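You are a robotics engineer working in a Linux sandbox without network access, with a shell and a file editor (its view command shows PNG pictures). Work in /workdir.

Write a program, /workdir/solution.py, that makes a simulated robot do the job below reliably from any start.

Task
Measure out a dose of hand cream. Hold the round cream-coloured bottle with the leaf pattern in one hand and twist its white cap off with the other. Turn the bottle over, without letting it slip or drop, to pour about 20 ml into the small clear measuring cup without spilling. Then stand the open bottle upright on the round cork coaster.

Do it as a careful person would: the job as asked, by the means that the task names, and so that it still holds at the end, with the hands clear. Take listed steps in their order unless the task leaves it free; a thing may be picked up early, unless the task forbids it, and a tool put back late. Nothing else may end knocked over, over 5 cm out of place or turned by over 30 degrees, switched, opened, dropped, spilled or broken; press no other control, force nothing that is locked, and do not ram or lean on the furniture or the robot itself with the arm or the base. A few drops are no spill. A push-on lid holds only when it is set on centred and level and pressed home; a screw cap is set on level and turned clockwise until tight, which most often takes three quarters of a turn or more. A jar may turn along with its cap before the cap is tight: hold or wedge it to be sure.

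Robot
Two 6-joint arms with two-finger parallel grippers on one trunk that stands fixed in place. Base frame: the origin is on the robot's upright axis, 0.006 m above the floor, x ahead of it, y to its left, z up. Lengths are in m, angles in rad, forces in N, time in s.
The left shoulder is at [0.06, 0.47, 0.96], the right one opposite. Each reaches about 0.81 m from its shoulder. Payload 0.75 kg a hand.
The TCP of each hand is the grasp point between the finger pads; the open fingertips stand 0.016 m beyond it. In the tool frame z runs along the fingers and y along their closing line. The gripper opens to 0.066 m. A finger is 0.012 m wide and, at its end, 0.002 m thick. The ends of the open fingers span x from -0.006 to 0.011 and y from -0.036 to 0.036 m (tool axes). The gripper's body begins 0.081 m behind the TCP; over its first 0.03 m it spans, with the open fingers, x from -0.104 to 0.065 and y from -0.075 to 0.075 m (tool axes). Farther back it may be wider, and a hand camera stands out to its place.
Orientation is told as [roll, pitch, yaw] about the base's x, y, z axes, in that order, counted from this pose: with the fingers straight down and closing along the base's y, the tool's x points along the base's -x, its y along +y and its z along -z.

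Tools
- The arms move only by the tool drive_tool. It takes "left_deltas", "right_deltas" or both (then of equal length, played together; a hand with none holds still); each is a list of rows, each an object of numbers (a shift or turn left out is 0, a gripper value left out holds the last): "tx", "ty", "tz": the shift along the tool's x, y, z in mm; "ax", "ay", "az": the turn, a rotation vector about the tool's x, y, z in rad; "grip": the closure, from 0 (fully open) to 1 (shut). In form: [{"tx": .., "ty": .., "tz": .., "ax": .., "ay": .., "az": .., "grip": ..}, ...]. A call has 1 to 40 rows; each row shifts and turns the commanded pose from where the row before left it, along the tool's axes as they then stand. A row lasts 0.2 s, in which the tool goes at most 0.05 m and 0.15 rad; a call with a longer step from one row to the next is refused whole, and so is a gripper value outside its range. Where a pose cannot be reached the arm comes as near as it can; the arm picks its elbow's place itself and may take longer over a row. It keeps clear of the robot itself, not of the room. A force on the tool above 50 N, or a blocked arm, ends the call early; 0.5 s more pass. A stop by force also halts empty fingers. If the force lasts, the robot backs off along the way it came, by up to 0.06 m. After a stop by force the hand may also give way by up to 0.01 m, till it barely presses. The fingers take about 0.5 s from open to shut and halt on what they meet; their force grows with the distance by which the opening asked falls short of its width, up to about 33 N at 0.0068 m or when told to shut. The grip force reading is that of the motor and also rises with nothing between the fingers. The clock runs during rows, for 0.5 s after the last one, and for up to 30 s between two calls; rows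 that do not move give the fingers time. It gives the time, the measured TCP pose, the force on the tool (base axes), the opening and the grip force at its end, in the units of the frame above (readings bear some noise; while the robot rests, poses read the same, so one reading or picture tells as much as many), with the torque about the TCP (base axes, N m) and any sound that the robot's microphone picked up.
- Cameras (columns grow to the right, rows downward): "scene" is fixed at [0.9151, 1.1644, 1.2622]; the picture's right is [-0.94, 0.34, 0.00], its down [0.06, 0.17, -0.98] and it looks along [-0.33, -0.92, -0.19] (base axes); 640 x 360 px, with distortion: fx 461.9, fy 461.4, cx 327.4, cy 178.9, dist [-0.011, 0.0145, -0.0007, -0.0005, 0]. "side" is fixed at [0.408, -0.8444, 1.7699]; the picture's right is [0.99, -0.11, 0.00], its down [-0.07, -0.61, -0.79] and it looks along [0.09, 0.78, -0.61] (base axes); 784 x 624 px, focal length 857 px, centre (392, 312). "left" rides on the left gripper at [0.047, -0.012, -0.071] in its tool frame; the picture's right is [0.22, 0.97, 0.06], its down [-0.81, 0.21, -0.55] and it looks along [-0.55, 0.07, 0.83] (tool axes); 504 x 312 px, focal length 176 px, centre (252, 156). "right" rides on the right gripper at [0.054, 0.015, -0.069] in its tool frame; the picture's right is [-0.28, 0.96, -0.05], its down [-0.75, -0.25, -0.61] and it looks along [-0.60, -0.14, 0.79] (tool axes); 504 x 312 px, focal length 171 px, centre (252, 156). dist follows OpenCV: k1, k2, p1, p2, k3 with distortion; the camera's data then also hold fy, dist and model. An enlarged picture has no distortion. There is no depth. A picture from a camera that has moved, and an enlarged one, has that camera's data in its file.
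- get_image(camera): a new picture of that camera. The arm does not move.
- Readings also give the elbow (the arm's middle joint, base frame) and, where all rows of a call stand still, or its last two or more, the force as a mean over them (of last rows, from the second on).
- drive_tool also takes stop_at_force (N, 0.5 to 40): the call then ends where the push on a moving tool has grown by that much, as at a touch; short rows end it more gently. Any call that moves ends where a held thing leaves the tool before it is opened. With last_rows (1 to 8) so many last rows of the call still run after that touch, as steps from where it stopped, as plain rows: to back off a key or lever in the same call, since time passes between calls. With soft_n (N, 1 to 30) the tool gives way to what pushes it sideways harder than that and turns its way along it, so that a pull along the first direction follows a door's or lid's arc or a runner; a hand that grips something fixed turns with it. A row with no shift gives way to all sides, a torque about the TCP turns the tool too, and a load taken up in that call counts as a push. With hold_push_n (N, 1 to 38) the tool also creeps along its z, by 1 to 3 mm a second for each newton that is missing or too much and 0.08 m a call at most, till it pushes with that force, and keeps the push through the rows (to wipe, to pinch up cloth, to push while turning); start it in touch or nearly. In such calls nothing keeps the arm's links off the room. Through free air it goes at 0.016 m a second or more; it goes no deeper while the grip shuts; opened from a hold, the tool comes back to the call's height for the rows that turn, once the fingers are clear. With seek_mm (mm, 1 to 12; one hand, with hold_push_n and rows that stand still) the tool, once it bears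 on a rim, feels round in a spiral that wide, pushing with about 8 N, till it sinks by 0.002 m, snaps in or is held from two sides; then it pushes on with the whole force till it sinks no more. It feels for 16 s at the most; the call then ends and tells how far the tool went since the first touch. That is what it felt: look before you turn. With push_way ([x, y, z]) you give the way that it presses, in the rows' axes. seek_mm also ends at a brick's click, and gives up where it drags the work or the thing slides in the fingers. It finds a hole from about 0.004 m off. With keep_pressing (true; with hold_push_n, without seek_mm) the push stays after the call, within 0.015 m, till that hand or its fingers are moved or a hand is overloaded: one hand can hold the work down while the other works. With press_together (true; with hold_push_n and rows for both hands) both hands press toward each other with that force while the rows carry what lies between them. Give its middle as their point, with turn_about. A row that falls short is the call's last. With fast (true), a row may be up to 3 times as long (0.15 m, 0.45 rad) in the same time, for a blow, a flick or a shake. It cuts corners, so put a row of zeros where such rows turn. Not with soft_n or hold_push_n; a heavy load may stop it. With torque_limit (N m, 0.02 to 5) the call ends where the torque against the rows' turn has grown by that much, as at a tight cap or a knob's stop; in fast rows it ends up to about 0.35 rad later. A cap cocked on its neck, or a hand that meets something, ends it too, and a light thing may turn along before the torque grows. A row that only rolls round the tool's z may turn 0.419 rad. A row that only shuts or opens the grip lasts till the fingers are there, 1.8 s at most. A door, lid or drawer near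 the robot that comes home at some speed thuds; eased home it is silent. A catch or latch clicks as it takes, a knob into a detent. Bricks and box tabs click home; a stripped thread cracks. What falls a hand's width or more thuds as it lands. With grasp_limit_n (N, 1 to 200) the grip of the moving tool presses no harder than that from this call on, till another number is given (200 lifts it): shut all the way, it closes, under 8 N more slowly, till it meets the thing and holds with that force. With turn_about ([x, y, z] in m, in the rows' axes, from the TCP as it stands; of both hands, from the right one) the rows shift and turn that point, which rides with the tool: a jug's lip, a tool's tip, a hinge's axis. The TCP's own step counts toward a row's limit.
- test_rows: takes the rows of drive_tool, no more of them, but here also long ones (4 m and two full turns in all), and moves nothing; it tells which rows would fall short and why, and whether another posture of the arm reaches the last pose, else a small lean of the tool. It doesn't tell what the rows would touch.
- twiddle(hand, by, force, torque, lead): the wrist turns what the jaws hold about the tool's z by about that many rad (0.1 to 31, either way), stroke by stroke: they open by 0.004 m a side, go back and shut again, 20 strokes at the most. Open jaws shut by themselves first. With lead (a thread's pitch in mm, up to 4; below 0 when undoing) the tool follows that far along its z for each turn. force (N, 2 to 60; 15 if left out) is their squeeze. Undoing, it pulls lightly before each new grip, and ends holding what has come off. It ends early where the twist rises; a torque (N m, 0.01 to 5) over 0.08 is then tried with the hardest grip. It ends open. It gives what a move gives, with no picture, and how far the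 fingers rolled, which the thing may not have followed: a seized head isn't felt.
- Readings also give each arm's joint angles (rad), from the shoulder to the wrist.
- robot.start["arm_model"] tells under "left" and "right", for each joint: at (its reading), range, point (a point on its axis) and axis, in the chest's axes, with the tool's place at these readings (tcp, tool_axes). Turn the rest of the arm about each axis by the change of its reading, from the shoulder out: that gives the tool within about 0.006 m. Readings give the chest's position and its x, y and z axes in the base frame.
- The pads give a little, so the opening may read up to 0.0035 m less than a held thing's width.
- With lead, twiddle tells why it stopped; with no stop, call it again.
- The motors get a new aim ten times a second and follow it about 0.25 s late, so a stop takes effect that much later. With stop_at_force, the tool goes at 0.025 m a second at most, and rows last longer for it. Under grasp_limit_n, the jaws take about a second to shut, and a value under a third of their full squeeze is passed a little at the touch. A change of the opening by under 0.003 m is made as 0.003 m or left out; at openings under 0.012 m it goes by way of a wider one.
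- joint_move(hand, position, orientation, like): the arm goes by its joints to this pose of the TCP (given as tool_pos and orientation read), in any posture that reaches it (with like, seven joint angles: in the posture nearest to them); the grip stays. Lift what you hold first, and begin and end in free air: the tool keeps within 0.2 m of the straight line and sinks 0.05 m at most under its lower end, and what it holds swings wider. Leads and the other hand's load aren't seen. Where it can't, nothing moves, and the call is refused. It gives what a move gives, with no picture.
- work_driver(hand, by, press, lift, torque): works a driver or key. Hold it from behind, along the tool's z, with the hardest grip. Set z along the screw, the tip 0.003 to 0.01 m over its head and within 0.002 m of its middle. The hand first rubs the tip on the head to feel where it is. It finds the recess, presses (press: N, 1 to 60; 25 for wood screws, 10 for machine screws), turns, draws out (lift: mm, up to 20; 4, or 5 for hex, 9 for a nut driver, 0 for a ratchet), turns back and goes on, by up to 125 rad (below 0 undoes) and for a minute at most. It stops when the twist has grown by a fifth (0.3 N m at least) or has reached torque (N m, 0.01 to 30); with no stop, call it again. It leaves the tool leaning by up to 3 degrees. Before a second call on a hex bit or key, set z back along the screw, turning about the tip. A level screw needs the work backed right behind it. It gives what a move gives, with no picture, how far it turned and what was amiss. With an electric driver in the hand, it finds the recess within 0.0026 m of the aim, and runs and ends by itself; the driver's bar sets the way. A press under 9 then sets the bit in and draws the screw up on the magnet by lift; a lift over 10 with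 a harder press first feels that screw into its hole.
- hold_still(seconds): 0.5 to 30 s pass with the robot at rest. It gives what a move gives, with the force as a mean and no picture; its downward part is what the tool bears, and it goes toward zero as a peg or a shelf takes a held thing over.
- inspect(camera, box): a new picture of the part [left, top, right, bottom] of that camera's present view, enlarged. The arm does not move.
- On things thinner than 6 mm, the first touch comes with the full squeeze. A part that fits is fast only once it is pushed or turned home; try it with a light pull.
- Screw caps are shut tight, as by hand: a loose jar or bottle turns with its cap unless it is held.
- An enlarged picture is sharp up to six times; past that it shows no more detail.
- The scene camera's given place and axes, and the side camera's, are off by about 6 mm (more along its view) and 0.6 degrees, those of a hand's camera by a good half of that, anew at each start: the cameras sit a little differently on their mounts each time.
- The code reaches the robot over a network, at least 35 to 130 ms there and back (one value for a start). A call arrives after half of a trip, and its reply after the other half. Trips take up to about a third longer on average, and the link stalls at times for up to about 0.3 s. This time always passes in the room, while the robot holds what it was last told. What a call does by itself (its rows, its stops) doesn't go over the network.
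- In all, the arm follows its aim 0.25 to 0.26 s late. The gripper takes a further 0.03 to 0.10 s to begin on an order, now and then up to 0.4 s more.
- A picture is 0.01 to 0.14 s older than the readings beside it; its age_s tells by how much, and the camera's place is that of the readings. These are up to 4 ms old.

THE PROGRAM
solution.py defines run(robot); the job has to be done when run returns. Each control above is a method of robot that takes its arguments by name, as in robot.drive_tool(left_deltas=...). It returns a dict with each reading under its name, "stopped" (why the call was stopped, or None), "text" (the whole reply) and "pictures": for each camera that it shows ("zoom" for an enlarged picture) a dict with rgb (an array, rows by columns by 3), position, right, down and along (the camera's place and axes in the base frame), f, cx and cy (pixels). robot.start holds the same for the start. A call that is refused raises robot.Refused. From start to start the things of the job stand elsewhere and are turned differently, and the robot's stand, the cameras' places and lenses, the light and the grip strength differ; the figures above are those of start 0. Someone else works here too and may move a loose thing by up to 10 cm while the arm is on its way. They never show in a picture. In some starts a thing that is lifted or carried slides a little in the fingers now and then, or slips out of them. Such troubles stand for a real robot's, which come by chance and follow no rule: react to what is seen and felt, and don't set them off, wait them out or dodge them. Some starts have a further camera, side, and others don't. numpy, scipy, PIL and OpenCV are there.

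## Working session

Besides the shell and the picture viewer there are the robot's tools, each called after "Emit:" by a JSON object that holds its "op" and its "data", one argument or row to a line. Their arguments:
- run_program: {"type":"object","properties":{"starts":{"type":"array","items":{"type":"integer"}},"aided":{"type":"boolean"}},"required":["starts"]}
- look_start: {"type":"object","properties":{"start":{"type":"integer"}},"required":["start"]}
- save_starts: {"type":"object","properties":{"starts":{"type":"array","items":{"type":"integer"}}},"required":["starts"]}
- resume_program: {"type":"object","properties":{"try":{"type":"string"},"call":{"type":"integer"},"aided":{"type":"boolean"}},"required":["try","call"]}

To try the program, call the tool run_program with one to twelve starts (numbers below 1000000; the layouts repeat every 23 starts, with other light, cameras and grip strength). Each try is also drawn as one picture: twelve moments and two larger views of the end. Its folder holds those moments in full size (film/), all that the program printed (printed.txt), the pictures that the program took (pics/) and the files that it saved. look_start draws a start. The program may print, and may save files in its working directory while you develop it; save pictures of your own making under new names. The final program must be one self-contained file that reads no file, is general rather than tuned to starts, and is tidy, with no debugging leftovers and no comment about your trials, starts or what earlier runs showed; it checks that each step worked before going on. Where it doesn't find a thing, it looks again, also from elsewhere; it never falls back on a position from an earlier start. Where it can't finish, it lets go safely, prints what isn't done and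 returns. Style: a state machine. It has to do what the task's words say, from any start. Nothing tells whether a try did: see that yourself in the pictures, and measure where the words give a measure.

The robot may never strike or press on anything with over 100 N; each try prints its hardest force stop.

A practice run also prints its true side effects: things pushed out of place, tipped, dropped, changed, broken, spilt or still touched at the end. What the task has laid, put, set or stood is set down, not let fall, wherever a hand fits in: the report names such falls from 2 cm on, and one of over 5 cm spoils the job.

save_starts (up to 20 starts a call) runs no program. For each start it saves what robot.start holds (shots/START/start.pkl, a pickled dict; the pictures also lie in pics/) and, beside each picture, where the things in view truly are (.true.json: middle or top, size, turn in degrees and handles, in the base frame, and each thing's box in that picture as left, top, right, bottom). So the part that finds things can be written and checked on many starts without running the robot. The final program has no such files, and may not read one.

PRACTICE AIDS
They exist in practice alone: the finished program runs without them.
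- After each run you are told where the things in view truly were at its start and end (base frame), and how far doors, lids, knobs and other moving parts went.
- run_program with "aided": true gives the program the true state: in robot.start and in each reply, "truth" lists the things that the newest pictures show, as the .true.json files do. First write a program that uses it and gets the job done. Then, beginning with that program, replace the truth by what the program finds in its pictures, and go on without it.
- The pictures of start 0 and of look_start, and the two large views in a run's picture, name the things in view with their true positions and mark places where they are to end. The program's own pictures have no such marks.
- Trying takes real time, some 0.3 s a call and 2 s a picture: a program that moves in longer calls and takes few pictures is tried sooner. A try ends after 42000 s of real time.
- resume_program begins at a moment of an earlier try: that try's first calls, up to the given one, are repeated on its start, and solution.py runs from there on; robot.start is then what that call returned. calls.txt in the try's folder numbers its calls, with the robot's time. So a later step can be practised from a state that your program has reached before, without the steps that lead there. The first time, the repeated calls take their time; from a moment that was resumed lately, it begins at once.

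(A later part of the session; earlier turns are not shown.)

```bash
cd /workdir; head -c 11000 $(ls -d runs/*|tail -1)/printed.txt
```

```text
   [1] spot scene bottle share 1.00 seen 1.00 surprise 1.2 doubt 22.4 moved [ 12.6   1.4 -10.9]
   [2] spot scene cup share 1.00 seen 1.00 surprise 0.6 doubt 12.8 moved [ 6.9 -0.4 -1.7]
   [3] spot scene coaster share 0.94 seen 0.94 surprise 0.9 doubt 11.4 moved [0.6 4.5 0.9]
[-0.1959  0.196  -0.    ] [0.3058 0.3001 0.1997] [1.0486 0.364  0.7507 0.0009 2.0413 1.0462] [1.0487 0.3636 0.7514 0.     2.0406 1.0467]
   [5] spot left finger share 1.00 seen 1.00 surprise 1.8 doubt 3.0 moved [-7.1  3.9  7.1]
   [6] spot left finger share 1.00 seen 1.00 surprise 1.0 doubt 1.3 moved [-1.5  2.4  2.3]
True
   [7] spot left bottle share 0.99 seen 0.99 surprise 2.0 doubt 32.2 moved [-18.5 -14.5  15.6]
   [8] spot left cup share 0.61 seen 0.61 surprise 0.5 doubt 3.5 moved [-0.7  1.8 -0.3]
   [9] spot left coaster share 0.92 seen 0.92 surprise 1.1 doubt 3.5 moved [-2.1 -1.6  0.3]
   [11] spot left bottle share 0.96 seen 0.96 surprise 2.4 doubt 5.7 moved [5.5 3.5 2.4]
   [12] spot left cup share 1.00 seen 1.00 surprise 1.4 doubt 2.6 moved [1.  2.6 0.1]
   spot left coaster out of view
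   [14] spot left bottle share 0.99 seen 0.99 surprise 3.3 doubt 1.9 moved [-0.2  2.8 -0.4]
   [15] spot left cup share 0.48 seen 0.48 surprise 1.9 doubt 1.5 moved [-1.2 -2.6 -1.5]
   [16] spot left coaster share 0.96 seen 0.96 surprise 2.4 doubt 1.5 moved [-3.3 -2.1  0.5]
[ 0.5567  0.4802  0.0863 -2.6977  0.9271 -2.1031] [ 0.0025 -0.0024  0.0077 -0.008   0.0025 -0.0017]
[-0.1959  0.1961  0.0003] [0.3058 0.3    0.1998] [ 1.0429  0.1988  0.9978 -0.0051  1.9549  1.0424] [1.0404 0.1988 0.9978 0.     1.9549 1.0424]
   [18] spot right finger share 1.00 seen 1.00 surprise 1.5 doubt 3.0 moved [ 1.6  5.1 -3.2]
   [19] spot right finger share 0.98 seen 0.98 surprise 0.9 doubt 1.1 moved [ 1.  -1.4 -0.1]
True
   [20] spot right bottle share 0.99 seen 0.99 surprise 1.1 doubt 31.0 moved [  2.4 -17.   -0.8]
   [21] spot right cup share 0.99 seen 0.99 surprise 0.7 doubt 2.5 moved [-1.8 -1.9  0.5]
   [22] spot right coaster share 0.80 seen 0.80 surprise 0.8 doubt 3.0 moved [-2.2  0.1 -1.2]
   [24] spot right bottle share 0.98 seen 0.98 surprise 1.4 doubt 4.2 moved [1.2 1.2 4. ]
   spot right cup out of view
   [25] spot right coaster share 0.98 seen 0.47 surprise 0.9 doubt 2.4 moved [ 0.3  1.7 -2.7]
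   [27] spot right bottle share 0.99 seen 0.99 surprise 0.8 doubt 1.9 moved [-0.8 -0.9  0.8]
   [28] spot right cup share 1.00 seen 1.00 surprise 0.5 doubt 1.4 moved [-0.7 -0.3 -0.1]
   [29] spot right coaster share 0.58 seen 0.58 surprise 0.7 doubt 1.5 moved [-0.3  0.3 -0.8]
[ 0.0408  0.0145 -0.0032  0.8235 -0.7148 -1.9403] [-0.0031  0.0012 -0.006  -0.0057  0.0011  0.0024]
table 0.8756810983572402 [array([ 0.474 , -0.0307,  0.8757]), array([ 0.6211, -0.157 ,  0.8757]), array([0.7026, 0.1192, 0.8757])] [array([0.0025]), array([0.0007]), array([0.0009]), array([0.])]
[30]  t=23.9 right aim [ 0.3961 -0.112   0.999 ] [20.6  1.2] lag [-1.6 -0.1 -1.8] [0.8 0.1] F [2.5 0.9 6.5] T [-0.34, 0.25, 0.04] w 0.066 0.0 q [-0.   -0.3   0.03]
[-0.0001 -0.0001  0.0012]
[31]  t=24.6 right aim [ 0.3978 -0.1122  1.0007] [19.9  1.1] lag [-1.8  0.4 -2.9] [0.7 0.2] F [1.4 0.2 7. ] T [-0.36, 0.31, 0.06] w 0.066 0.0 q [ 0.01 -0.32  0.01]
   [32] spot right bottle share 0.91 seen 0.66 surprise 0.7 doubt 2.8 moved [0.  1.  1.3]
   [33] spot right cup share 0.97 seen 0.97 surprise 1.1 doubt 1.3 moved [-0.   1.2 -0.5]
[34]  t=26.2 right aim [ 0.4353 -0.0699  0.9794] [20.5  1.3] lag [-3.9 -2.4 -7. ] [0.9 0. ] F [-10.5  -9.4   0.7] T [0.34, -0.25, -0.05] w 0.066 0.1 q [-0.   -0.32  0.03]
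[-0.0005 -0.0005  0.001 ]
[38]  t=29.4 right aim [ 0.4394 -0.0688  0.9888] [19.2  1.3] lag [ -3.5  -0.8 -10.4] [ 1.5 -0.2] F [-8.8 -7.4  0. ] T [0.05, -0.01, -0.06] w 0.066 0.3 q [-0.02 -0.32  0.03]
   [39] spot right bottle share 0.91 seen 0.65 surprise 2.4 doubt 1.0 moved [-1.   0.5 -0.7]
   [40] spot right cup share 1.00 seen 0.64 surprise 0.8 doubt 0.9 moved [ 0.1  0.1 -0.5]
CHECKPOINT pre call 40
[-0.0008  0.0013 -0.003 ] [-0.0009  0.0003  0.0002]
[43]  t=32.7 right aim [ 0.4523 -0.0497  0.9782] [19.4  1.2] lag [-0.4 -3.3 -8. ] [1.2 0.1] F [-4.7 -6.1  3.7] T [-0.12, 0.17, -0.05] w 0.066 0.1 q [-0.   -0.31  0.03]
       bottle centre=[0.473, -0.033, 0.962] yaw=-23.0 tilt=0 foot_top_z=[0.878, 1.046] in tool [-2.4  0.6 29.5]
       lid centre=[0.473, -0.033, 1.041] yaw=-23.0 tilt=0 foot_top_z=[1.033, 1.049] in tool [-76.6   0.7   2.4]
[ 0.0018  0.0009 -0.0001] [ 0.0005 -0.0008  0.0001]
[45]  t=34.9 right aim [ 0.4627 -0.0384  0.9731] [19.4  1. ] lag [-2.6 -3.3 -7.9] [1.  0.3] F [-10.1 -10.3   2. ] T [0.32, -0.28, -0.08] w 0.066 0.0 q [ 0.01 -0.31  0.01]
       bottle centre=[0.473, -0.033, 0.962] yaw=-23.0 tilt=0 foot_top_z=[0.878, 1.046] in tool [-2.3 -1.1 14.7]
       lid centre=[0.473, -0.033, 1.041] yaw=-23.0 tilt=0 foot_top_z=[1.033, 1.049] in tool [-76.6  -1.2 -12.1]
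[ 0.0009 -0.0011  0.0003] [-0.0003 -0.0006  0.0001]
[48]  t=38.0 right aim [ 0.4757 -0.0299  0.968 ] [19.7  1.1] lag [-3.7 -0.5 -8.6] [0.8 0.1] F [-7.5 -6.2  1.5] T [0.25, -0.18, -0.06] w 0.066 0.1 q [-0.02 -0.29  0.04]
       bottle centre=[0.473, -0.033, 0.962] yaw=-23.0 tilt=0 foot_top_z=[0.878, 1.046] in tool [-2.2 -0.4 -2.7]
       lid centre=[0.473, -0.033, 1.041] yaw=-23.0 tilt=0 foot_top_z=[1.033, 1.049] in tool [-76.5  -0.4 -29.7]
   [49] spot right bottle share 0.93 seen 0.67 surprise 0.9 doubt 0.8 moved [-0.8 -0.4 -0.7]
   [50] spot left bottle share 0.91 seen 0.91 surprise 1.7 doubt 0.9 moved [-1.4 -0.   2.2]
[51]  t=39.6 right aim [ 0.4757 -0.0299  0.968 ] [19.7  1.1] lag [-3.  -1.4 -8.5] [0.8 0.2] F [-6.26 -5.53  2.92] T [-0.01, 0.14, -0.03] w 0.0547 30.6 q [-0.01 -0.29  0.03]
       bottle centre=[0.475, -0.034, 0.962] yaw=-24.0 tilt=0 foot_top_z=[0.878, 1.046] in tool [-2.2 -1.3 -1.7]
       lid centre=[0.475, -0.034, 1.041] yaw=-24.0 tilt=0 foot_top_z=[1.033, 1.049] in tool [-76.4  -1.3 -28.7]
   [52] spot right bottle share 0.74 seen 0.54 surprise 6.5 doubt 0.7 moved [3.7 0.9 2. ]
   [53] spot left bottle share 0.91 seen 0.91 surprise 2.4 doubt 0.8 moved [ 1.3 -1.9  1.7]
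   [54] spot scene bottle share 0.82 seen 0.82 surprise 3.8 doubt 0.8 moved [ 4.4 -9.6 -2.4]
       bottle centre=[0.475, -0.034, 0.962] yaw=-24.0 tilt=0 foot_top_z=[0.878, 1.046] in tool [-2.2 -1.1 -2.2]
       lid centre=[0.475, -0.034, 1.041] yaw=-24.0 tilt=0 foot_top_z=[1.033, 1.049] in tool [-76.4  -1.1 -29.1]
[55]  t=41.0 right aim [ 0.4757 -0.0299  0.978 ] [19.7  1.1] lag [ -2.5  -0.9 -18.4] [1.3 0.2] F [-0.9 -3.3 -4.8] T [0.36, -0.42, 0.05] w 0.0547 30.5 q [-0.01 -0.27  0.03]
       bottle centre=[0.475, -0.034, 0.962] yaw=-24.0 tilt=0 foot_top_z=[0.878, 1.046] in tool [-1.9 -1.3 -2.4]
       lid centre=[0.476, -0.033, 1.042] yaw=-24.0 tilt=0 foot_top_z=[1.033, 1.05] in tool [-77.4  -1.3 -29.1]
[56]  t=42.2 right aim [ 0.4757 -0.0299  0.988 ] [19.7  1.1] lag [ -2.6  -1.1 -28.1] [2.4 0.2] F [-0.5 -1.2 -9.2] T [0.46, -0.43, -0.02] w 0.0547 30.3 q [-0.01 -0.24  0.03]
       bottle centre=[0.475, -0.034, 0.962] yaw=-24.0 tilt=1 foot_top_z=[0.878, 1.047] in tool [-1.7 -1.3 -2.2]
       lid centre=[0.476, -0.033, 1.042] yaw=-24.0 tilt=1 foot_top_z=[1.033, 1.05] in tool [-76.6  -1.3 -30.3]
[57]  t=43.8 right aim [ 0.4757 -0.0299  1.018 ] [19.7  1.1] lag [ -2.3   0.1 -39.4] [4.1 0.1] F [  1.   -0.2 -13. ] T [0.33, -0.33, 0.07] w 0.0547 30.3 q [-0.04 -0.14  0.05]
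       bottle centre=[0.475, -0.033, 0.981] yaw=-23.0 tilt=3 foot_top_z=[0.895, 1.067] in tool [-1.7 -1.6 -2.8]
       lid centre=[0.478, -0.03, 1.06] yaw=-23.0 tilt=3 foot_top_z=[1.052, 1.069] in tool [-75.9  -1.6 -30.2]
   [58] spot right bottle share 0.78 seen 0.57 surprise 1.4 doubt 5.0 moved [5.9 3.2 1.2]
       bottle centre=[0.475, -0.033, 0.981] yaw=-23.0 tilt=3 foot_top_z=[0.895, 1.067] in tool [-1.7 -1.2 -2.7]
       lid centre=[0.478, -0.03, 1.061] yaw=-23.0 tilt=3 foot_top_z=[1.052, 1.069] in tool [-76.9  -1.2 -30.3]
   [59] spot left bottle share 0.92 seen 0.92 surprise 0.8 doubt 5.2 moved [ 2.1 -1.1  2.2]
       bottle centre=[0.475, -0.033, 0.981] yaw=-23.0 tilt=3 foot_top_z=[0.895, 1.067] in tool [-1.7 -1.2 -2.7]
       lid centre=[0.478, -0.03, 1.061] yaw=-23.0 tilt=3 foot_top_z=[1.052, 1.069] in tool [-76.9  -1.2 -30.3]
   [60] spot scene bottle share 0.92 seen 0.92 surprise 1.6 doubt 5.2 moved [ 5.  -8.2 -1.6]
       bottle centre=[0.475, -0.033, 0.981] yaw=-24.0 tilt=3 foot_top_z=[0.895, 1.067] in tool [-1.7 -1.2 -2.7]
       lid centre=[0.478, -0.03, 1.061] yaw=-24.0 tilt=3 foot_top_z=[1.052, 1.069] in tool [-76.9  -1.2 -30.3]
CHECKPOINT lift call 60
   [63] spot right bottle share 0.82 seen 0.60 surprise 1.0 doubt 5.0 moved [ 5.3  0.1 -0.9]
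   [64] spot scene bottle share 0.89 seen 0.89 surprise 0.7 doubt 5.2 moved [ 2.5 -2.3 -1.4]
[64]  t=48.5 right aim [ 0.4757 -0.0299  1.068 ] [19.7 45. ] lag [ -0.4   1.9 -38.8] [ 4.1 -0.4] F [ 1.5  4.3 -8.6] T None w 0.0547 None q [0.3  0.01 0.48]
       bottle centre=[0.477, -0.031, 1.031] yaw=-38.0 tilt=40 foot_top_z=[0.945, 1.117] in tool [-1.8 -0.1 -2.5]
       lid centre=[0.512, -0.07, 1.091] yaw=-38.0 tilt=40 foot_top_z=[1.075, 1.108] in tool [-76.5  -1.3 -30.1]
   [66] spot right bottle share 0.81 seen 0.59 surprise 0.9 doubt 5.0 moved [ 3.7 -0.9 -3.2]
   [67] spot scene bottle share 0.81 seen 0.81 surprise 0.5 doubt 5.3 moved [ 1.2 -0.3 -0.9]
[67]  t=50.9 right aim [ 0.4757 -0.0299  1.068 ] [19.7 90. ] lag [ -0.2   1.7 -38.9] [ 4.1 -0.5] F [ 0.5  6.  -8.1] T None w 0.0547 None q [0.69 0.01 0.87]
       bottle centre=[0.478, -0.032, 1.03] yaw=-70.0 tilt=81 foot_top_z=[0.987, 1.074] in tool [-1.7  0.7 -2.1]
       lid centre=[0.514, -0.101, 1.043] yaw=-70.0 tilt=81 foot_top_z=[1.027, 1.059] in tool [-75.3   0.5 -30.4]
   [69] spot right bottle share 0.95 seen 0.71 surprise 1.5 doubt 5.0 moved [ 2.6  1.6 -6.2]
   [70] spot scene bottle share 0.83 seen 0.83 surprise 0.8 doubt 5.3 moved [-2.1  1.6 -3.6]
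[70]  t=53.4 right aim [ 0.4757 -0.0299  1.068 ] [ 19.7 135. ] lag [  0.2   1.7 -37.6] [ 3.8 -0.2] F [ 0.5  6.4 -5. ] T None w 0.0547 None q [1.09 0.01 1.26]
       bottle centre=[0.478, -0.033, 1.031] yaw=136.0 tilt=117 foot_top_z=[0.958, 1.104] in tool [-0.4  1.5 -2.9]
       lid centre=[0.485, -0.103, 0.994] yaw=136.0 tilt=117 foot_top_z=[0.974, 1.015] in tool [-75.    0.6 -30.2]
   [72] spot right bottle share 0.90 seen 0.66 surprise 1.2 doubt 5.0 moved [ 1.1  3.2 -4.9]
   [73] spot scene bottle share 0.83 seen 0.83 surprise 0.6 doubt 5.4 moved [-2.6  2.1 -2.3]
[73]  t=55.7 right aim [ 0.4757 -0.0299  1.068 ] [ 19.7 170. ] lag [  0.7   1.1 -37.9] [ 3.7 -0.3] F [ 2.4  5.5 -5.5] T None w 0.0547 None q [1.4  0.   1.56]
       bottle centre=[0.478, -0.033, 1.03] yaw=124.0 tilt=135 foot_top_z=[0.942, 1.119] in tool [ 0.8  0.3 -2.6]
       lid centre=[0.451, -0.082, 0.974] yaw=124.0 tilt=135 foot_top_z=[0.954, 0.994] in tool [-73.5   0.1 -29.9]
   [75] spot right bottle share 0.78 seen 0.58 surprise 0.9 doubt 5.0 moved [ 3.8 -0.6 -3.2]
   [76] spot scene bottle share 0.81 seen 0.81 surprise 0.5 doubt 5.3 moved [ 1.2 -0.4 -
```

```bash
cd /workdir && ls && wc -l src/* dbg.py solution.py && cat src/a_geometry.py src/b_arm.py
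```

```text
__pycache__
core.py
dbg.py
mont.py
pics
runs
sd.py
shots
showlog.py
solution.py
src
start0
t10.py
t2.py
t3.py
t4.py
t5.py
t6.py
t7.py
t8.py
t9.py
tab.py
v
vis.py
xl.py
  112 src/a_geometry.py
   92 src/b_arm.py
  150 src/c_view.py
  164 src/d_world.py
  151 src/e_rig.py
   46 dbg.py
   41 solution.py
  756 total
import cv2
import numpy as np
from scipy.spatial.transform import Rotation

UP = np.array([0.0, 0.0, 1.0])
DEG = np.pi / 180
HANDS = ("left", "right")


class Trouble(Exception):
    """A step did not work and cannot be mended."""


# ---------------------------------------------------------------------------- geometry

def norm(v):
    return np.linalg.norm(v, axis=-1)


def unit(v):
    return v / (np.linalg.norm(v, axis=-1, keepdims=True) + 1e-12)


def rot(v):
    return cv2.Rodrigues(np.asarray(v, float))[0]


def skew(v):
    return np.array([[0, -v[2], v[1]], [v[2], 0, -v[0]], [-v[1], v[0], 0]])


def angle(a, b):
    return np.arccos(np.clip(unit(a) @ unit(b), -1, 1))


def across(axis):
    """Two unit vectors at right angles to the axis and to each other."""
    first = unit(skew(axis) @ np.eye(3)[np.argmin(np.abs(axis))])
    return np.array([first, skew(axis) @ first])


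class Shape:
    """A solid of revolution, given as (radius, height) pairs in mm from its foot up."""

    def __init__(self, kind, profile_mm, step=0.003):
        self.kind, self.step = kind, step
        self.profile = np.array(profile_mm, float) / 1000
        self.radius, self.height = self.profile[:, 0].max(), self.profile[-1, 1]

    def outline(self, eye, foot, axis):
        """Points and outward normals of the silhouette as seen from the eye."""
        rise = (eye - foot) @ axis
        toward = eye - foot - rise * axis
        away, toward = norm(toward) + 1e-9, unit(toward)
        closed = np.vstack([[0, 0], self.profile, [0, self.height]])
        out_r, out_h = (unit(np.diff(closed, axis=0))[:, ::-1] * [1, -1]).T
        cos = (out_r * closed[:-1, 0] + out_h * (closed[:-1, 1] - rise)) / (out_r * away + 1e-12)
        grazing = np.arccos(np.clip(cos, -1, 1))
        path = np.column_stack([np.repeat(self.profile, 2, 0), np.repeat(grazing, 2)[1:-1]])
        legs = np.diff(path, axis=0)
        length = np.hypot(norm(legs[:, :2]), legs[:, 2] * path[:-1, 0])
        length[1::2] *= np.abs(cos[1:-1]) < 1
        run = np.r_[0, np.cumsum(length)]
        count = max(4, int(run[-1] / self.step))
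        at = (np.arange(count) + 0.5) / count * run[-1]
        leg = np.searchsorted(run, at) - 1
        half = path[leg] + legs[leg] * ((at - run[leg]) / length[leg])[:, None]
        r, h, turn = np.vstack([half, half[::-1] * [1, 1, -1]]).T
        spoke = np.outer(np.cos(turn), toward) + np.outer(np.sin(turn), skew(axis) @ toward)
        points = foot + spoke * r[:, None] + np.outer(h, axis)
        rays = unit(points - eye)
        normals = unit(np.cross(spoke @ skew(axis), rays))
        core = foot + np.outer(np.clip(h, 0.002, self.height - 0.002), axis)
        normals *= np.sign(np.sum(normals * (points - core), 1))[:, None]
        depths = 0.008 * np.sinh(np.linspace(-3.7, 3.7, 41))
        beside = (points + 0.0007 * normals)[:, None] + rays[:, None] * depths[:, None]
        free = ~self.contains(beside, foot, axis).any(1)
        return points[free], normals[free]

    def contains(self, points, foot, axis):
        h = (points - foot) @ axis
        r = norm(points - foot - h[..., None] * axis)
        return r < np.interp(h, self.profile[:, 1], self.profile[:, 0], left=0, right=0)


class Fingertip:
    """The three edges that outline an open finger's end in its hand's camera."""
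    kind, radius, height = "finger", 0.012, 0.0
    EDGES_MM = (((12.8, 8.8, -1.8), (9.0, 1.2, 16.5), (1, 0, 0)),
                ((9.0, 0.1, 16.5), (-1.0, 0.0, 16.5), (0, -1, 1)),
                ((-1.0, 0.0, 16.5), (-7.1, 1.7, -0.8), (-1, -1, 0)))

    def __init__(self, side, tool_axes):
        self.to_base = tool_axes * [1, side, 1]

    def outline(self, eye, foot, axis):
        points, normals = [], []
        for start, end, outward in np.array(self.EDGES_MM) @ self.to_base.T / 1000:
            edge = foot + np.linspace(start, end, 18)[2:-2]
            normal = unit(np.cross(end - start, edge - eye))
            points.append(edge)
            normals.append(normal * np.sign(normal @ outward)[:, None])
        return np.vstack(points), np.vstack(normals)


BODY_MM = [(27.4, 0), (29.6, 1.3), (30, 3.5), (30, 32.7), (30.3, 33.7), (30.3, 100), (29.2, 107),
           (27.2, 112), (13.1, 135.7), (12, 139.4), (12, 149.5), (15, 149.8)]
CAPPED = Shape("bottle", BODY_MM + [(15, 168.8), (14.5, 170.1)])
OPENED = Shape("bottle", BODY_MM + [(15, 151.5), (12, 152), (12, 167)])
CAP = Shape("bottle", [(15, 0), (15, 14.7), (14.5, 16)], 0.0015)
CUP = Shape("cup", [(16.9, 0), (18.2, 1.6), (24.05, 54.6)], 0.002)
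COASTER = Shape("coaster", [(46.1, 0), (46.2, 3.3), (45.7, 4.8)])


# ---------------------------------------------------------------------------- arms

class Arm:
    """An arm as its motors read it.

    A stance is (x, y, z, pitch, roll): the fingers point away from the shoulder, in the arm's
    upright plane, pitched down from level and rolled about themselves. Round things need no more,
    and the wrist may pass through straight without flipping.
    """
    JOINTS = [0, 1, 3, 4, 5, 6]

    def __init__(self, name, start):
        model = start["arm_model"][name]
        chest = np.array(start["chest position"])
        self.name = name
        self.at, self.limits, self.points, self.axes = (
            np.array(model[key], float)[self.JOINTS] for key in ("at", "range", "point", "axis"))
        self.points, self.axes = self.points + chest, unit(self.axes)
        self.tcp = model["tcp"] + chest
        self.tool_axes = Rotation.from_matrix(np.array(model["tool_axes"]).T).as_matrix()
        self.shoulder = self.points[1]
        links = np.diff([self.shoulder, self.points[2], self.points[4], self.tcp], axis=0)
        self.lengths = norm(links)
        self.mirror = np.sign(self.axes[0, 2])
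        outward = np.cross(self.axes[1], UP)
        self.zero = self.at[[1, 2, 4]] - np.diff(np.r_[0, np.arctan2(links @ outward, links[:, 2])])
        self.zero = (self.zero + np.pi) % (2 * np.pi) - np.pi
        self.read(start)
        self.aim = self.stance()
        self.loaded = False

    def chain(self, joints):
        """Points and axes of the joints, and the tool's place and axes."""
        turn, shift, points, axes = np.eye(3), np.zeros(3), [], []
        for point, axis, change in zip(self.points, self.axes, joints - self.at):
            points.append(turn @ point + shift)
            axes.append(turn @ axis)
            step = rot(axes[-1] * change)
            turn, shift = step @ turn, step @ (shift - points[-1]) + points[-1]
        return np.array(points), np.array(axes), turn @ self.tcp + shift, turn @ self.tool_axes

    def read(self, reply):
        self.joints = np.array(reply[self.name + "_joint angles"])[self.JOINTS]
        self.width = reply[self.name + "_gripper_width"]
        self.force = np.array(reply.get(self.name + "_mean force", reply[self.name + "_contact_force"]))
        tool_axes = Rotation.from_euler("xyz", reply[self.name + "_orientation"]).as_matrix()
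        self.sharpen(np.array(reply[self.name + "_tool_pos"]), tool_axes * [-1, 1, -1])

    def sharpen(self, position, tool_axes):
        """Refines the coarsely rounded joint angles by the tool's pose."""
        points, axes, tcp, now = self.chain(self.joints)
        slope = np.vstack([np.cross(axes, tcp - points).T * 10, axes.T * 2, np.eye(6) * 0.3])
        miss = np.r_[(position - tcp) * 10, Rotation.from_matrix(tool_axes @ now.T).as_rotvec() * 2]
        self.joints = self.joints + np.linalg.lstsq(slope, np.r_[miss, np.zeros(6)], rcond=None)[0]

    def heading(self, point):
        """The level direction from the shoulder to a point."""
        return unit(np.r_[point[:2] - self.shoulder[:2], 0])

    def distance(self, point):
        return norm(point[:2] - self.shoulder[:2])

    def axes_at(self, stance):
        ahead = self.heading(stance)
        z, y = ahead * np.cos(stance[3]) - UP * np.sin(stance[3]), skew(UP) @ ahead
        return np.column_stack([skew(y) @ z, y, z]) @ rot([0, 0, stance[4]])

    def stance(self):
        """The stance nearest to the present readings."""
        _, _, tcp, tool_axes = self.chain(self.joints)
        pitch = np.arctan2(-tool_axes[2, 2], tool_axes[:, 2] @ self.heading(tcp))
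        rolled = self.axes_at(np.r_[tcp, pitch, 0]).T @ tool_axes
        return np.r_[tcp, pitch, np.arctan2(rolled[1, 0], rolled[0, 0])]

    def joints_at(self, stance):
        upper, fore, hand = self.lengths
        out = self.distance(stance) - hand * np.cos(stance[3])
        up = stance[2] - self.shoulder[2] + hand * np.sin(stance[3])
        cos = (out ** 2 + up ** 2 - upper ** 2 - fore ** 2) / (2 * upper * fore)
        bend = np.arccos(np.clip(cos, -1, 1))
        lean = np.arctan2(out, up) - np.arctan2(fore * np.sin(bend), upper + fore * np.cos(bend))
        shoulder, elbow, wrist = self.zero + [lean, bend, np.pi / 2 + stance[3] - lean - bend]
        ahead = self.heading(stance)
        swing = np.arctan2(ahead[1], ahead[0])
        return np.array([swing * self.mirror, shoulder, elbow, 0, wrist, stance[4] * self.mirror])

    def reaches(self, stance, slack=0.04):
        joints = self.joints_at(stance)
        inside = (joints > self.limits[:, 0] + slack) & (joints < self.limits[:, 1] - slack)
        return inside.all() and joints[2] - self.zero[1] > 0.12 + 2 * slack
```

```bash
cd /workdir && cat src/c_view.py src/d_world.py
```

```text
# ---------------------------------------------------------------------------- pictures

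def picture_pose(picture):
    axes = np.column_stack([picture["right"], picture["down"], picture["along"]])
    return np.array(picture["position"], float), Rotation.from_matrix(axes).as_matrix()


class Lens:
    """A pinhole camera at a place."""

    def __init__(self, picture, eye, axes):
        self.eye, self.axes, self.f = eye, axes, float(picture["f"])
        self.centre = np.array([picture["cx"], picture["cy"]], float) - 0.5
        self.size = np.array(picture["rgb"].shape[1::-1])

    def project(self, points):
        local = (points - self.eye) @ self.axes
        return local[..., :2] / np.maximum(local[..., 2:], 1e-3) * self.f + self.centre

    def ray(self, pixels):
        flat = (np.asarray(pixels) - self.centre) / self.f
        return unit(np.concatenate([flat, np.ones_like(flat[..., :1])], -1) @ self.axes.T)

    def inside(self, pixels, margin=3):
        return ((pixels >= margin) & (pixels <= self.size - 1 - margin)).all(-1)

    def pixels_per_metre(self, point):
        return self.f / max((point - self.eye) @ self.axes[:, 2], 0.04)

    def contour(self, shape, foot, axis):
        """The silhouette's points, their pixels and their normals in the picture."""
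        points, normals = shape.outline(self.eye, foot, axis)
        return points, self.project(points), unit((normals @ self.axes)[:, :2])


class Match:
    """A shape's outline laid on a picture."""

    def __init__(self, view, shape, foot, axis, share=0.0, seen=0.0, evidence=None):
        self.view, self.shape, self.foot, self.axis = view, shape, foot, axis
        self.share = share        # part of the outline in view that lies on edges
        self.seen = seen          # part of the whole outline that does
        self.evidence = evidence  # what the edges say about shift, turn and size


class View(Lens):
    """A picture, with the means to find outlines in it."""

    def __init__(self, picture, eye, axes, camera=None, moment=None):
        super().__init__(picture, eye, axes)
        self.camera, self.moment = camera, moment
        self.rgb = np.ascontiguousarray(picture["rgb"])
        if "dist" in picture:
            ideal = np.array([[self.f, 0, self.centre[0]], [0, self.f, self.centre[1]], [0, 0, 1]])
            real = ideal.copy()
            real[1, 1] = picture["fy"]
            self.rgb = cv2.undistort(self.rgb, real, np.array(picture["dist"], float), None, ideal)
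        lab = cv2.cvtColor(self.rgb.astype("f4") / 255, cv2.COLOR_RGB2Lab)
        self.lab = cv2.GaussianBlur(lab, (0, 0), 0.8) * np.float32([1, 1.5, 1.5])

    @staticmethod
    def sample(image, pixels):
        grid = np.asarray(pixels, "f4").reshape(-1, pixels.shape[-2], 2)
        values = cv2.remap(image, grid, None, cv2.INTER_LINEAR, borderMode=cv2.BORDER_REPLICATE)
        return values.reshape(pixels.shape[:-1] + image.shape[2:])

    def edges(self, pixels, normals, spread):
        """How far along each normal the likeliest edge lies, and a weight for it."""
        steps = np.arange(-int(2 * spread) - 3, int(2 * spread) + 4.0)
        lines = pixels[:, None] + steps[:, None] * normals[:, None]
        sideways = (normals[:, ::-1] * [1, -1])[:, None]
        colour = np.mean([self.sample(self.lab, lines + s * sideways) for s in (-1.5, 0, 1.5)], 0)
        change = norm(colour[:, 2:] - colour[:, :-2])
        before, here, after, steps = change[:, :-2], change[:, 1:-1], change[:, 2:], steps[2:-2]
        peak = (here >= after) & (here > before) & (here > 2)
        merit = peak * here / (here + 8) * np.exp(-0.5 * (steps / spread) ** 2)
        best = np.arange(len(pixels)), merit.argmax(1)
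        bend = np.minimum((before - 2 * here + after)[best], -1e-6)
        offset = steps[best[1]] + peak[best] * 0.5 * (before - after)[best] / bend
        return offset, (peak * here / (here + 4))[best]

    def grain(self, shrink=1.0, blur=0.9):
        """Edge direction at each pixel as (cos, sin) of twice its angle, faded where edges are weak."""
        small = cv2.resize(self.lab, None, fx=shrink, fy=shrink, interpolation=cv2.INTER_AREA)
        small = cv2.GaussianBlur(small, (0, 0), blur)
        dx, dy = cv2.Sobel(small, -1, 1, 0) / 4, cv2.Sobel(small, -1, 0, 1) / 4
        xx, yy, xy = (dx * dx).sum(-1), (dy * dy).sum(-1), (dx * dy).sum(-1)
        return np.dstack([xx - yy, 2 * xy]) / (xx + yy + 16)[..., None]

    def search(self, shape, foot, axis, reach, turn=0.0, scale=0.0):
        """Slides the outline over the picture, by up to `reach` metres, to where it fits best."""
        middle = foot + axis * shape.height / 2
        extent = np.ptp(np.clip(self.contour(shape, foot, axis)[1], 0, self.size), axis=0).max()
        shrink = min(1.0, (110 if shape.height > 0.1 else 50) / max(extent, 1))
        span = int(reach * self.pixels_per_metre(middle) * shrink) + 1
        grain = np.pad(self.grain(shrink), ((2 * span, 2 * span), (2 * span, 2 * span), (0, 0)))
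        cos, sin = grain[..., 0].copy(), grain[..., 1].copy()
        far = np.add.outer(*[np.linspace(-1, 1, 2 * span + 1, dtype="f4") ** 2] * 2)
        found = []
        for twist in np.linspace(-turn, turn, 2 * round(turn / 0.05) + 1) * (turn > 0.025):
            for stretch in 1 + np.linspace(-scale, scale, 2 * round(scale / 0.06) + 1) * (scale > 0.03):
                tilted = rot(unit(middle - self.eye) * twist) @ axis
                centre = self.eye + (middle - self.eye) * stretch
                base = centre - tilted * shape.height / 2
                _, pixels, normals = self.contour(shape, base, tilted)
                corners = np.round((pixels + 0.5) * shrink - 0.5).astype(int) + span
                score = np.zeros_like(far)
                for (x, y), (nx, ny) in zip(corners, normals.astype("f4")):
                    window = np.s_[max(y, 0):max(y + len(far), 0), max(x, 0):max(x + len(far), 0)]
                    if cos[window].shape == far.shape:
                        score += cos[window] * (nx * nx - ny * ny) + sin[window] * (2 * nx * ny)
                score = score / len(pixels) - 0.04 * far
                y, x = np.unravel_index(score.argmax(), score.shape)
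                slide = self.axes[:, :2] @ [x - span, y - span] / shrink / self.pixels_per_metre(centre)
                found.append((score[y, x], base + slide, tilted))
        return max(found, key=lambda entry: entry[0])[1:]

    def fit(self, shape, foot, axis, tilt=0.05, capture=0.003):
        """Draws the outline onto the edges that lie within about `capture` metres of it."""
        first_foot, first_axis = foot, axis
        scale = self.pixels_per_metre(foot + axis * shape.height / 2)
        stiffness = np.diag([0.02 ** -2] * 3 + [tilt ** -2] * 2)
        for spread in np.geomspace(max(capture * scale, 2.5), max(0.0005 * scale, 1.2), 7):
            points, pixels, normals = self.contour(shape, foot, axis)
            shown = self.inside(pixels)
            if shown.sum() < 8:
                return Match(self, shape, foot, axis)
            points, pixels, normals = points[shown], pixels[shown], normals[shown]
            offset, weight = self.edges(pixels, normals, spread)
            local, sideways = (points - self.eye) @ self.axes, across(axis)
            pull = np.column_stack([normals, -np.sum(normals * local[:, :2], 1) / local[:, 2]])
            pull = pull * (self.f / local[:, 2:]) @ self.axes.T
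            levers = points - foot
            slope = np.column_stack([pull, np.cross(levers, pull) @ sideways.T])
            back = stiffness @ np.r_[first_foot - foot, sideways @ skew(axis) @ first_axis]
            step = np.zeros(5)
            for _ in range(4):
                trust = weight / (1 + ((offset - slope @ step) / (0.6 * spread)) ** 2) ** 2
                weighted = slope.T * trust / spread ** 2
                step = np.linalg.solve(weighted @ slope + stiffness, weighted @ offset + back)
            foot, axis = foot + step[:3], rot(step[3:] @ sideways) @ axis
        left = offset - slope @ step
        good = (weight > 0) & (np.abs(left) < 0.8 * spread)
        rows = np.column_stack([pull @ self.axes, np.cross(levers, pull) @ self.axes,
                                np.sum(levers * pull, 1), -left])
        noise = np.hypot(0.15, 0.00012 * scale) * np.sqrt(len(shown))
        evidence = np.linalg.qr(rows * (np.sqrt(trust) * good)[:, None] / noise, mode="r")[:7]
        return Match(self, shape, foot, axis, good.mean(), good.sum() / len(shown), evidence)


# ---------------------------------------------------------------------------- calibration

class Place:
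    """Where a thing is for a while: standing on the sideboard, or fixed in a hand."""

    def __init__(self, unknowns, hand=None, axis=UP, raised=0.0):
        self.unknowns, self.hand, self.axis, self.raised = unknowns, hand, axis, raised


class World:
    """One least-squares estimate of the arms' and cameras' errors and of the things' places.

    Every sighting adds to it. Poses come with their twist (shift at the origin, then turn) for a
    change of each unknown. A moment holds each arm's joint readings and whether it bears the bottle.
    """

    def __init__(self, arms, pictures):
        self.arms, self.sightings = arms, []
        self.values, self.priors, self.spreads = np.zeros(0), np.zeros(0), np.zeros(0)
        self.covariance = np.zeros((0, 0))
        self.offsets = {h: self.add(0, np.array([0.7, 0.7, 0.7, 2.5, 1.5, 2.5]) * DEG) for h in HANDS}
        self.bases = {h: self.add(0, [0.004] * 3) for h in HANDS}
        self.flexes = {h: self.add(0, np.array([0.06, 0.08, 0.3]) * DEG) for h in HANDS}
        self.sizes = {kind: self.add(0, [0.015]) for kind in ("bottle", "cup", "coaster")}
        self.sizes["finger"] = self.add(0, [1e-4])
        self.top = self.add(arms["left"].shoulder[2] - 0.08, [0.02])
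        self.mounts, self.mount_errors = {}, {}
        for name, picture in pictures.items():
            eye, axes = picture_pose(picture)
            if name in HANDS:
                _, _, tcp, tool_axes = arms[name].chain(arms[name].joints)
                self.mounts[name] = tool_axes.T @ (eye - tcp), tool_axes.T @ axes
                self.mount_errors[name] = self.add(0, [0.003, 0.003, 0.005] + [0.3 * DEG] * 3)
            else:
                self.mounts[name] = eye, axes
                self.mount_errors[name] = self.add(0, [0.005, 0.005, 0.009] + [0.45 * DEG] * 3)

    def add(self, value, spread):
        """New unknowns with their prior; returns their slice."""
        first, value = len(self.values), value + np.zeros(len(spread))
        self.values, self.priors = np.r_[self.values, value], np.r_[self.priors, value]
        self.spreads = np.r_[self.spreads, spread]
        self.covariance = np.pad(self.covariance, (0, len(spread)))
        self.covariance[first:, first:] = np.diag(np.square(spread))
        return slice(first, len(self.values))

    def standing(self, foot, spread=0.1, raised=0.0):
        return Place(self.add(foot[:2], [spread] * 2), raised=raised)

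    def held(self, hand, foot, axis, spread=0.005, tilt=0.08):
        """A place in a hand; foot and axis are in the tool's frame."""
        return Place(self.add(np.r_[foot, 0, 0], np.r_[np.ones(3) * spread, tilt, tilt]), hand, axis)

    @property
    def table(self):
        return self.values[self.top][0]

    def now(self):
        return {name: (arm.joints, arm.loaded) for name, arm in self.arms.items()}

    def tool(self, hand, moment=None):
        """The true place and axes of a tool."""
        joints, loaded = (moment or self.now())[hand]
        arm, bending = self.arms[hand], [1, 2, 4]
        points, axes, tcp, _ = arm.chain(joints)
        masses = np.array([0.8, 0.7, 0.8, 0.25 * loaded])
        centres = np.array([points[1] + points[2], points[2] + points[4], points[4] + tcp, 2 * tcp]) / 2
        torques = np.array([9.8 * axes[j] @ skew(UP) @ (masses[k:] @ (centres[k:] - points[j]))
                            for k, j in enumerate(bending)])
        joints = joints + self.values[self.offsets[hand]]
        joints[bending] += self.values[self.flexes[hand]] * torques
        points, axes, tcp, tool_axes = arm.chain(joints)
        shift = self.values[self.bases[hand]]
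        screws = np.hstack([np.cross(points + shift, axes), axes]).T
        twist = np.zeros((6, len(self.values)))
        twist[:, self.offsets[hand]] = screws
        twist[:, self.flexes[hand]] = screws[:, bending] * torques
        twist[:3, self.bases[hand]] = np.eye(3)
        return tcp + shift, tool_axes, twist

    def camera(self, name, moment=None):
        (eye, axes), error = self.mounts[name], self.values[self.mount_errors[name]]
        eye, axes = eye + axes @ error[:3], axes @ rot(error[3:])
        twist = np.zeros((6, len(self.values)))
        if name in HANDS:
            tcp, tool_axes, twist = self.tool(name, moment)
            eye, axes = tcp + tool_axes @ eye, tool_axes @ axes
        twist[:, self.mount_errors[name]] = np.block([[axes, skew(eye) @ axes], [0 * axes, axes]])
        return eye, axes, twist

    def in_hand(self, place):
        """Foot and axis of a held thing in the tool's frame."""
        values = self.values[place.unknowns]
        return values[:3].copy(), rot(values[3:] @ across(place.axis)) @ place.axis

    def pose(self, place, moment=None):
        """Foot and axis of a thing in the base frame."""
        if place.hand is None:
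            twist = np.zeros((6, len(self.values)))
            twist[:2, place.unknowns], twist[2, self.top] = np.eye(2), 1
            return np.r_[self.values[place.unknowns], self.table + place.raised], place.axis, twist
        tcp, tool_axes, twist = self.tool(place.hand, moment)
        foot, axis = self.in_hand(place)
        foot, sideways = tcp + tool_axes @ foot, tool_axes @ across(place.axis).T
        twist[:, place.unknowns] = np.block([[tool_axes, skew(foot) @ sideways],
                                             [0 * tool_axes, sideways]])
        return foot, tool_axes @ axis, twist

    def expected(self, camera, place, moment):
        """Foot and axis in a camera's frame, and their slope."""
        eye, axes, camera_twist = self.camera(camera, moment)
        foot, axis, twist = self.pose(place, moment)
        shift, turn = np.split(twist - camera_twist, 2)
        slope = np.vstack([axes.T @ (shift - skew(foot) @ turn), axes.T @ turn])
        return axes.T @ (foot - eye), axes.T @ axis, slope

    def doubt(self, camera, place):
        """How unsure a thing's look from a camera is: sideways, in depth and in turn."""
        slope = self.expected(camera, place, None)[2]
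        spread = np.sqrt(np.sum(slope @ self.covariance * slope, 1))
        return spread[:2].max(), spread[2], spread[3:].max()

    def misfit(self, sighting):
        """A sighting's residuals in standard deviations, and their slope."""
        camera, moment, place, kind, seen_foot, seen_axis, evidence = sighting
        foot, axis, slope = self.expected(camera, place, moment)
        size = np.zeros(len(self.values))
        size[self.sizes[kind]] = 1
        miss = evidence @ np.r_[foot - seen_foot, skew(seen_axis) @ axis, size @ self.values, 1]
        slope = evidence[:, :7] @ np.vstack([slope, size])
        play = np.hstack([slope[:, self.offsets[h]] * [4, 5, 5, 12, 12, 12] for h in HANDS]) * 1e-4
        whiten = np.linalg.inv(np.linalg.cholesky(np.eye(len(miss)) + play @ play.T))
        return whiten @ miss, whiten @ slope

    @staticmethod
    def sighting(match, place):
        view = match.view
        return (view.camera, view.moment, place, match.shape.kind,
                (match.foot - view.eye) @ view.axes, match.axis @ view.axes, match.evidence)

    def surprise(self, match, place):
        """By how many standard deviations a match is at odds with what is known."""
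        miss, slope = self.misfit(self.sighting(match, place))
        spread = np.eye(len(miss)) + slope @ self.covariance @ slope.T
        return np.sqrt(miss @ np.linalg.solve(spread, miss))

    def learn(self, match, place):
        self.sightings.append(self.sighting(match, place))
        for sweep in range(8):
            normal = np.diag(self.spreads ** -2)
            pull = (self.priors - self.values) / self.spreads ** 2
            for sighting in self.sightings:
                miss, slope = self.misfit(sighting)
                newest = sweep < 2 and sighting is self.sightings[-1]
                trust = 1.0 if newest else 1 / (1 + miss @ miss / 20)
                normal += trust * slope.T @ slope
                pull -= trust * slope.T @ miss
            self.covariance = np.linalg.inv(normal)
            step = self.covariance @ pull
            self.values = self.values + step
            if sweep >= 2 and step @ pull < 0.3:
                break
```

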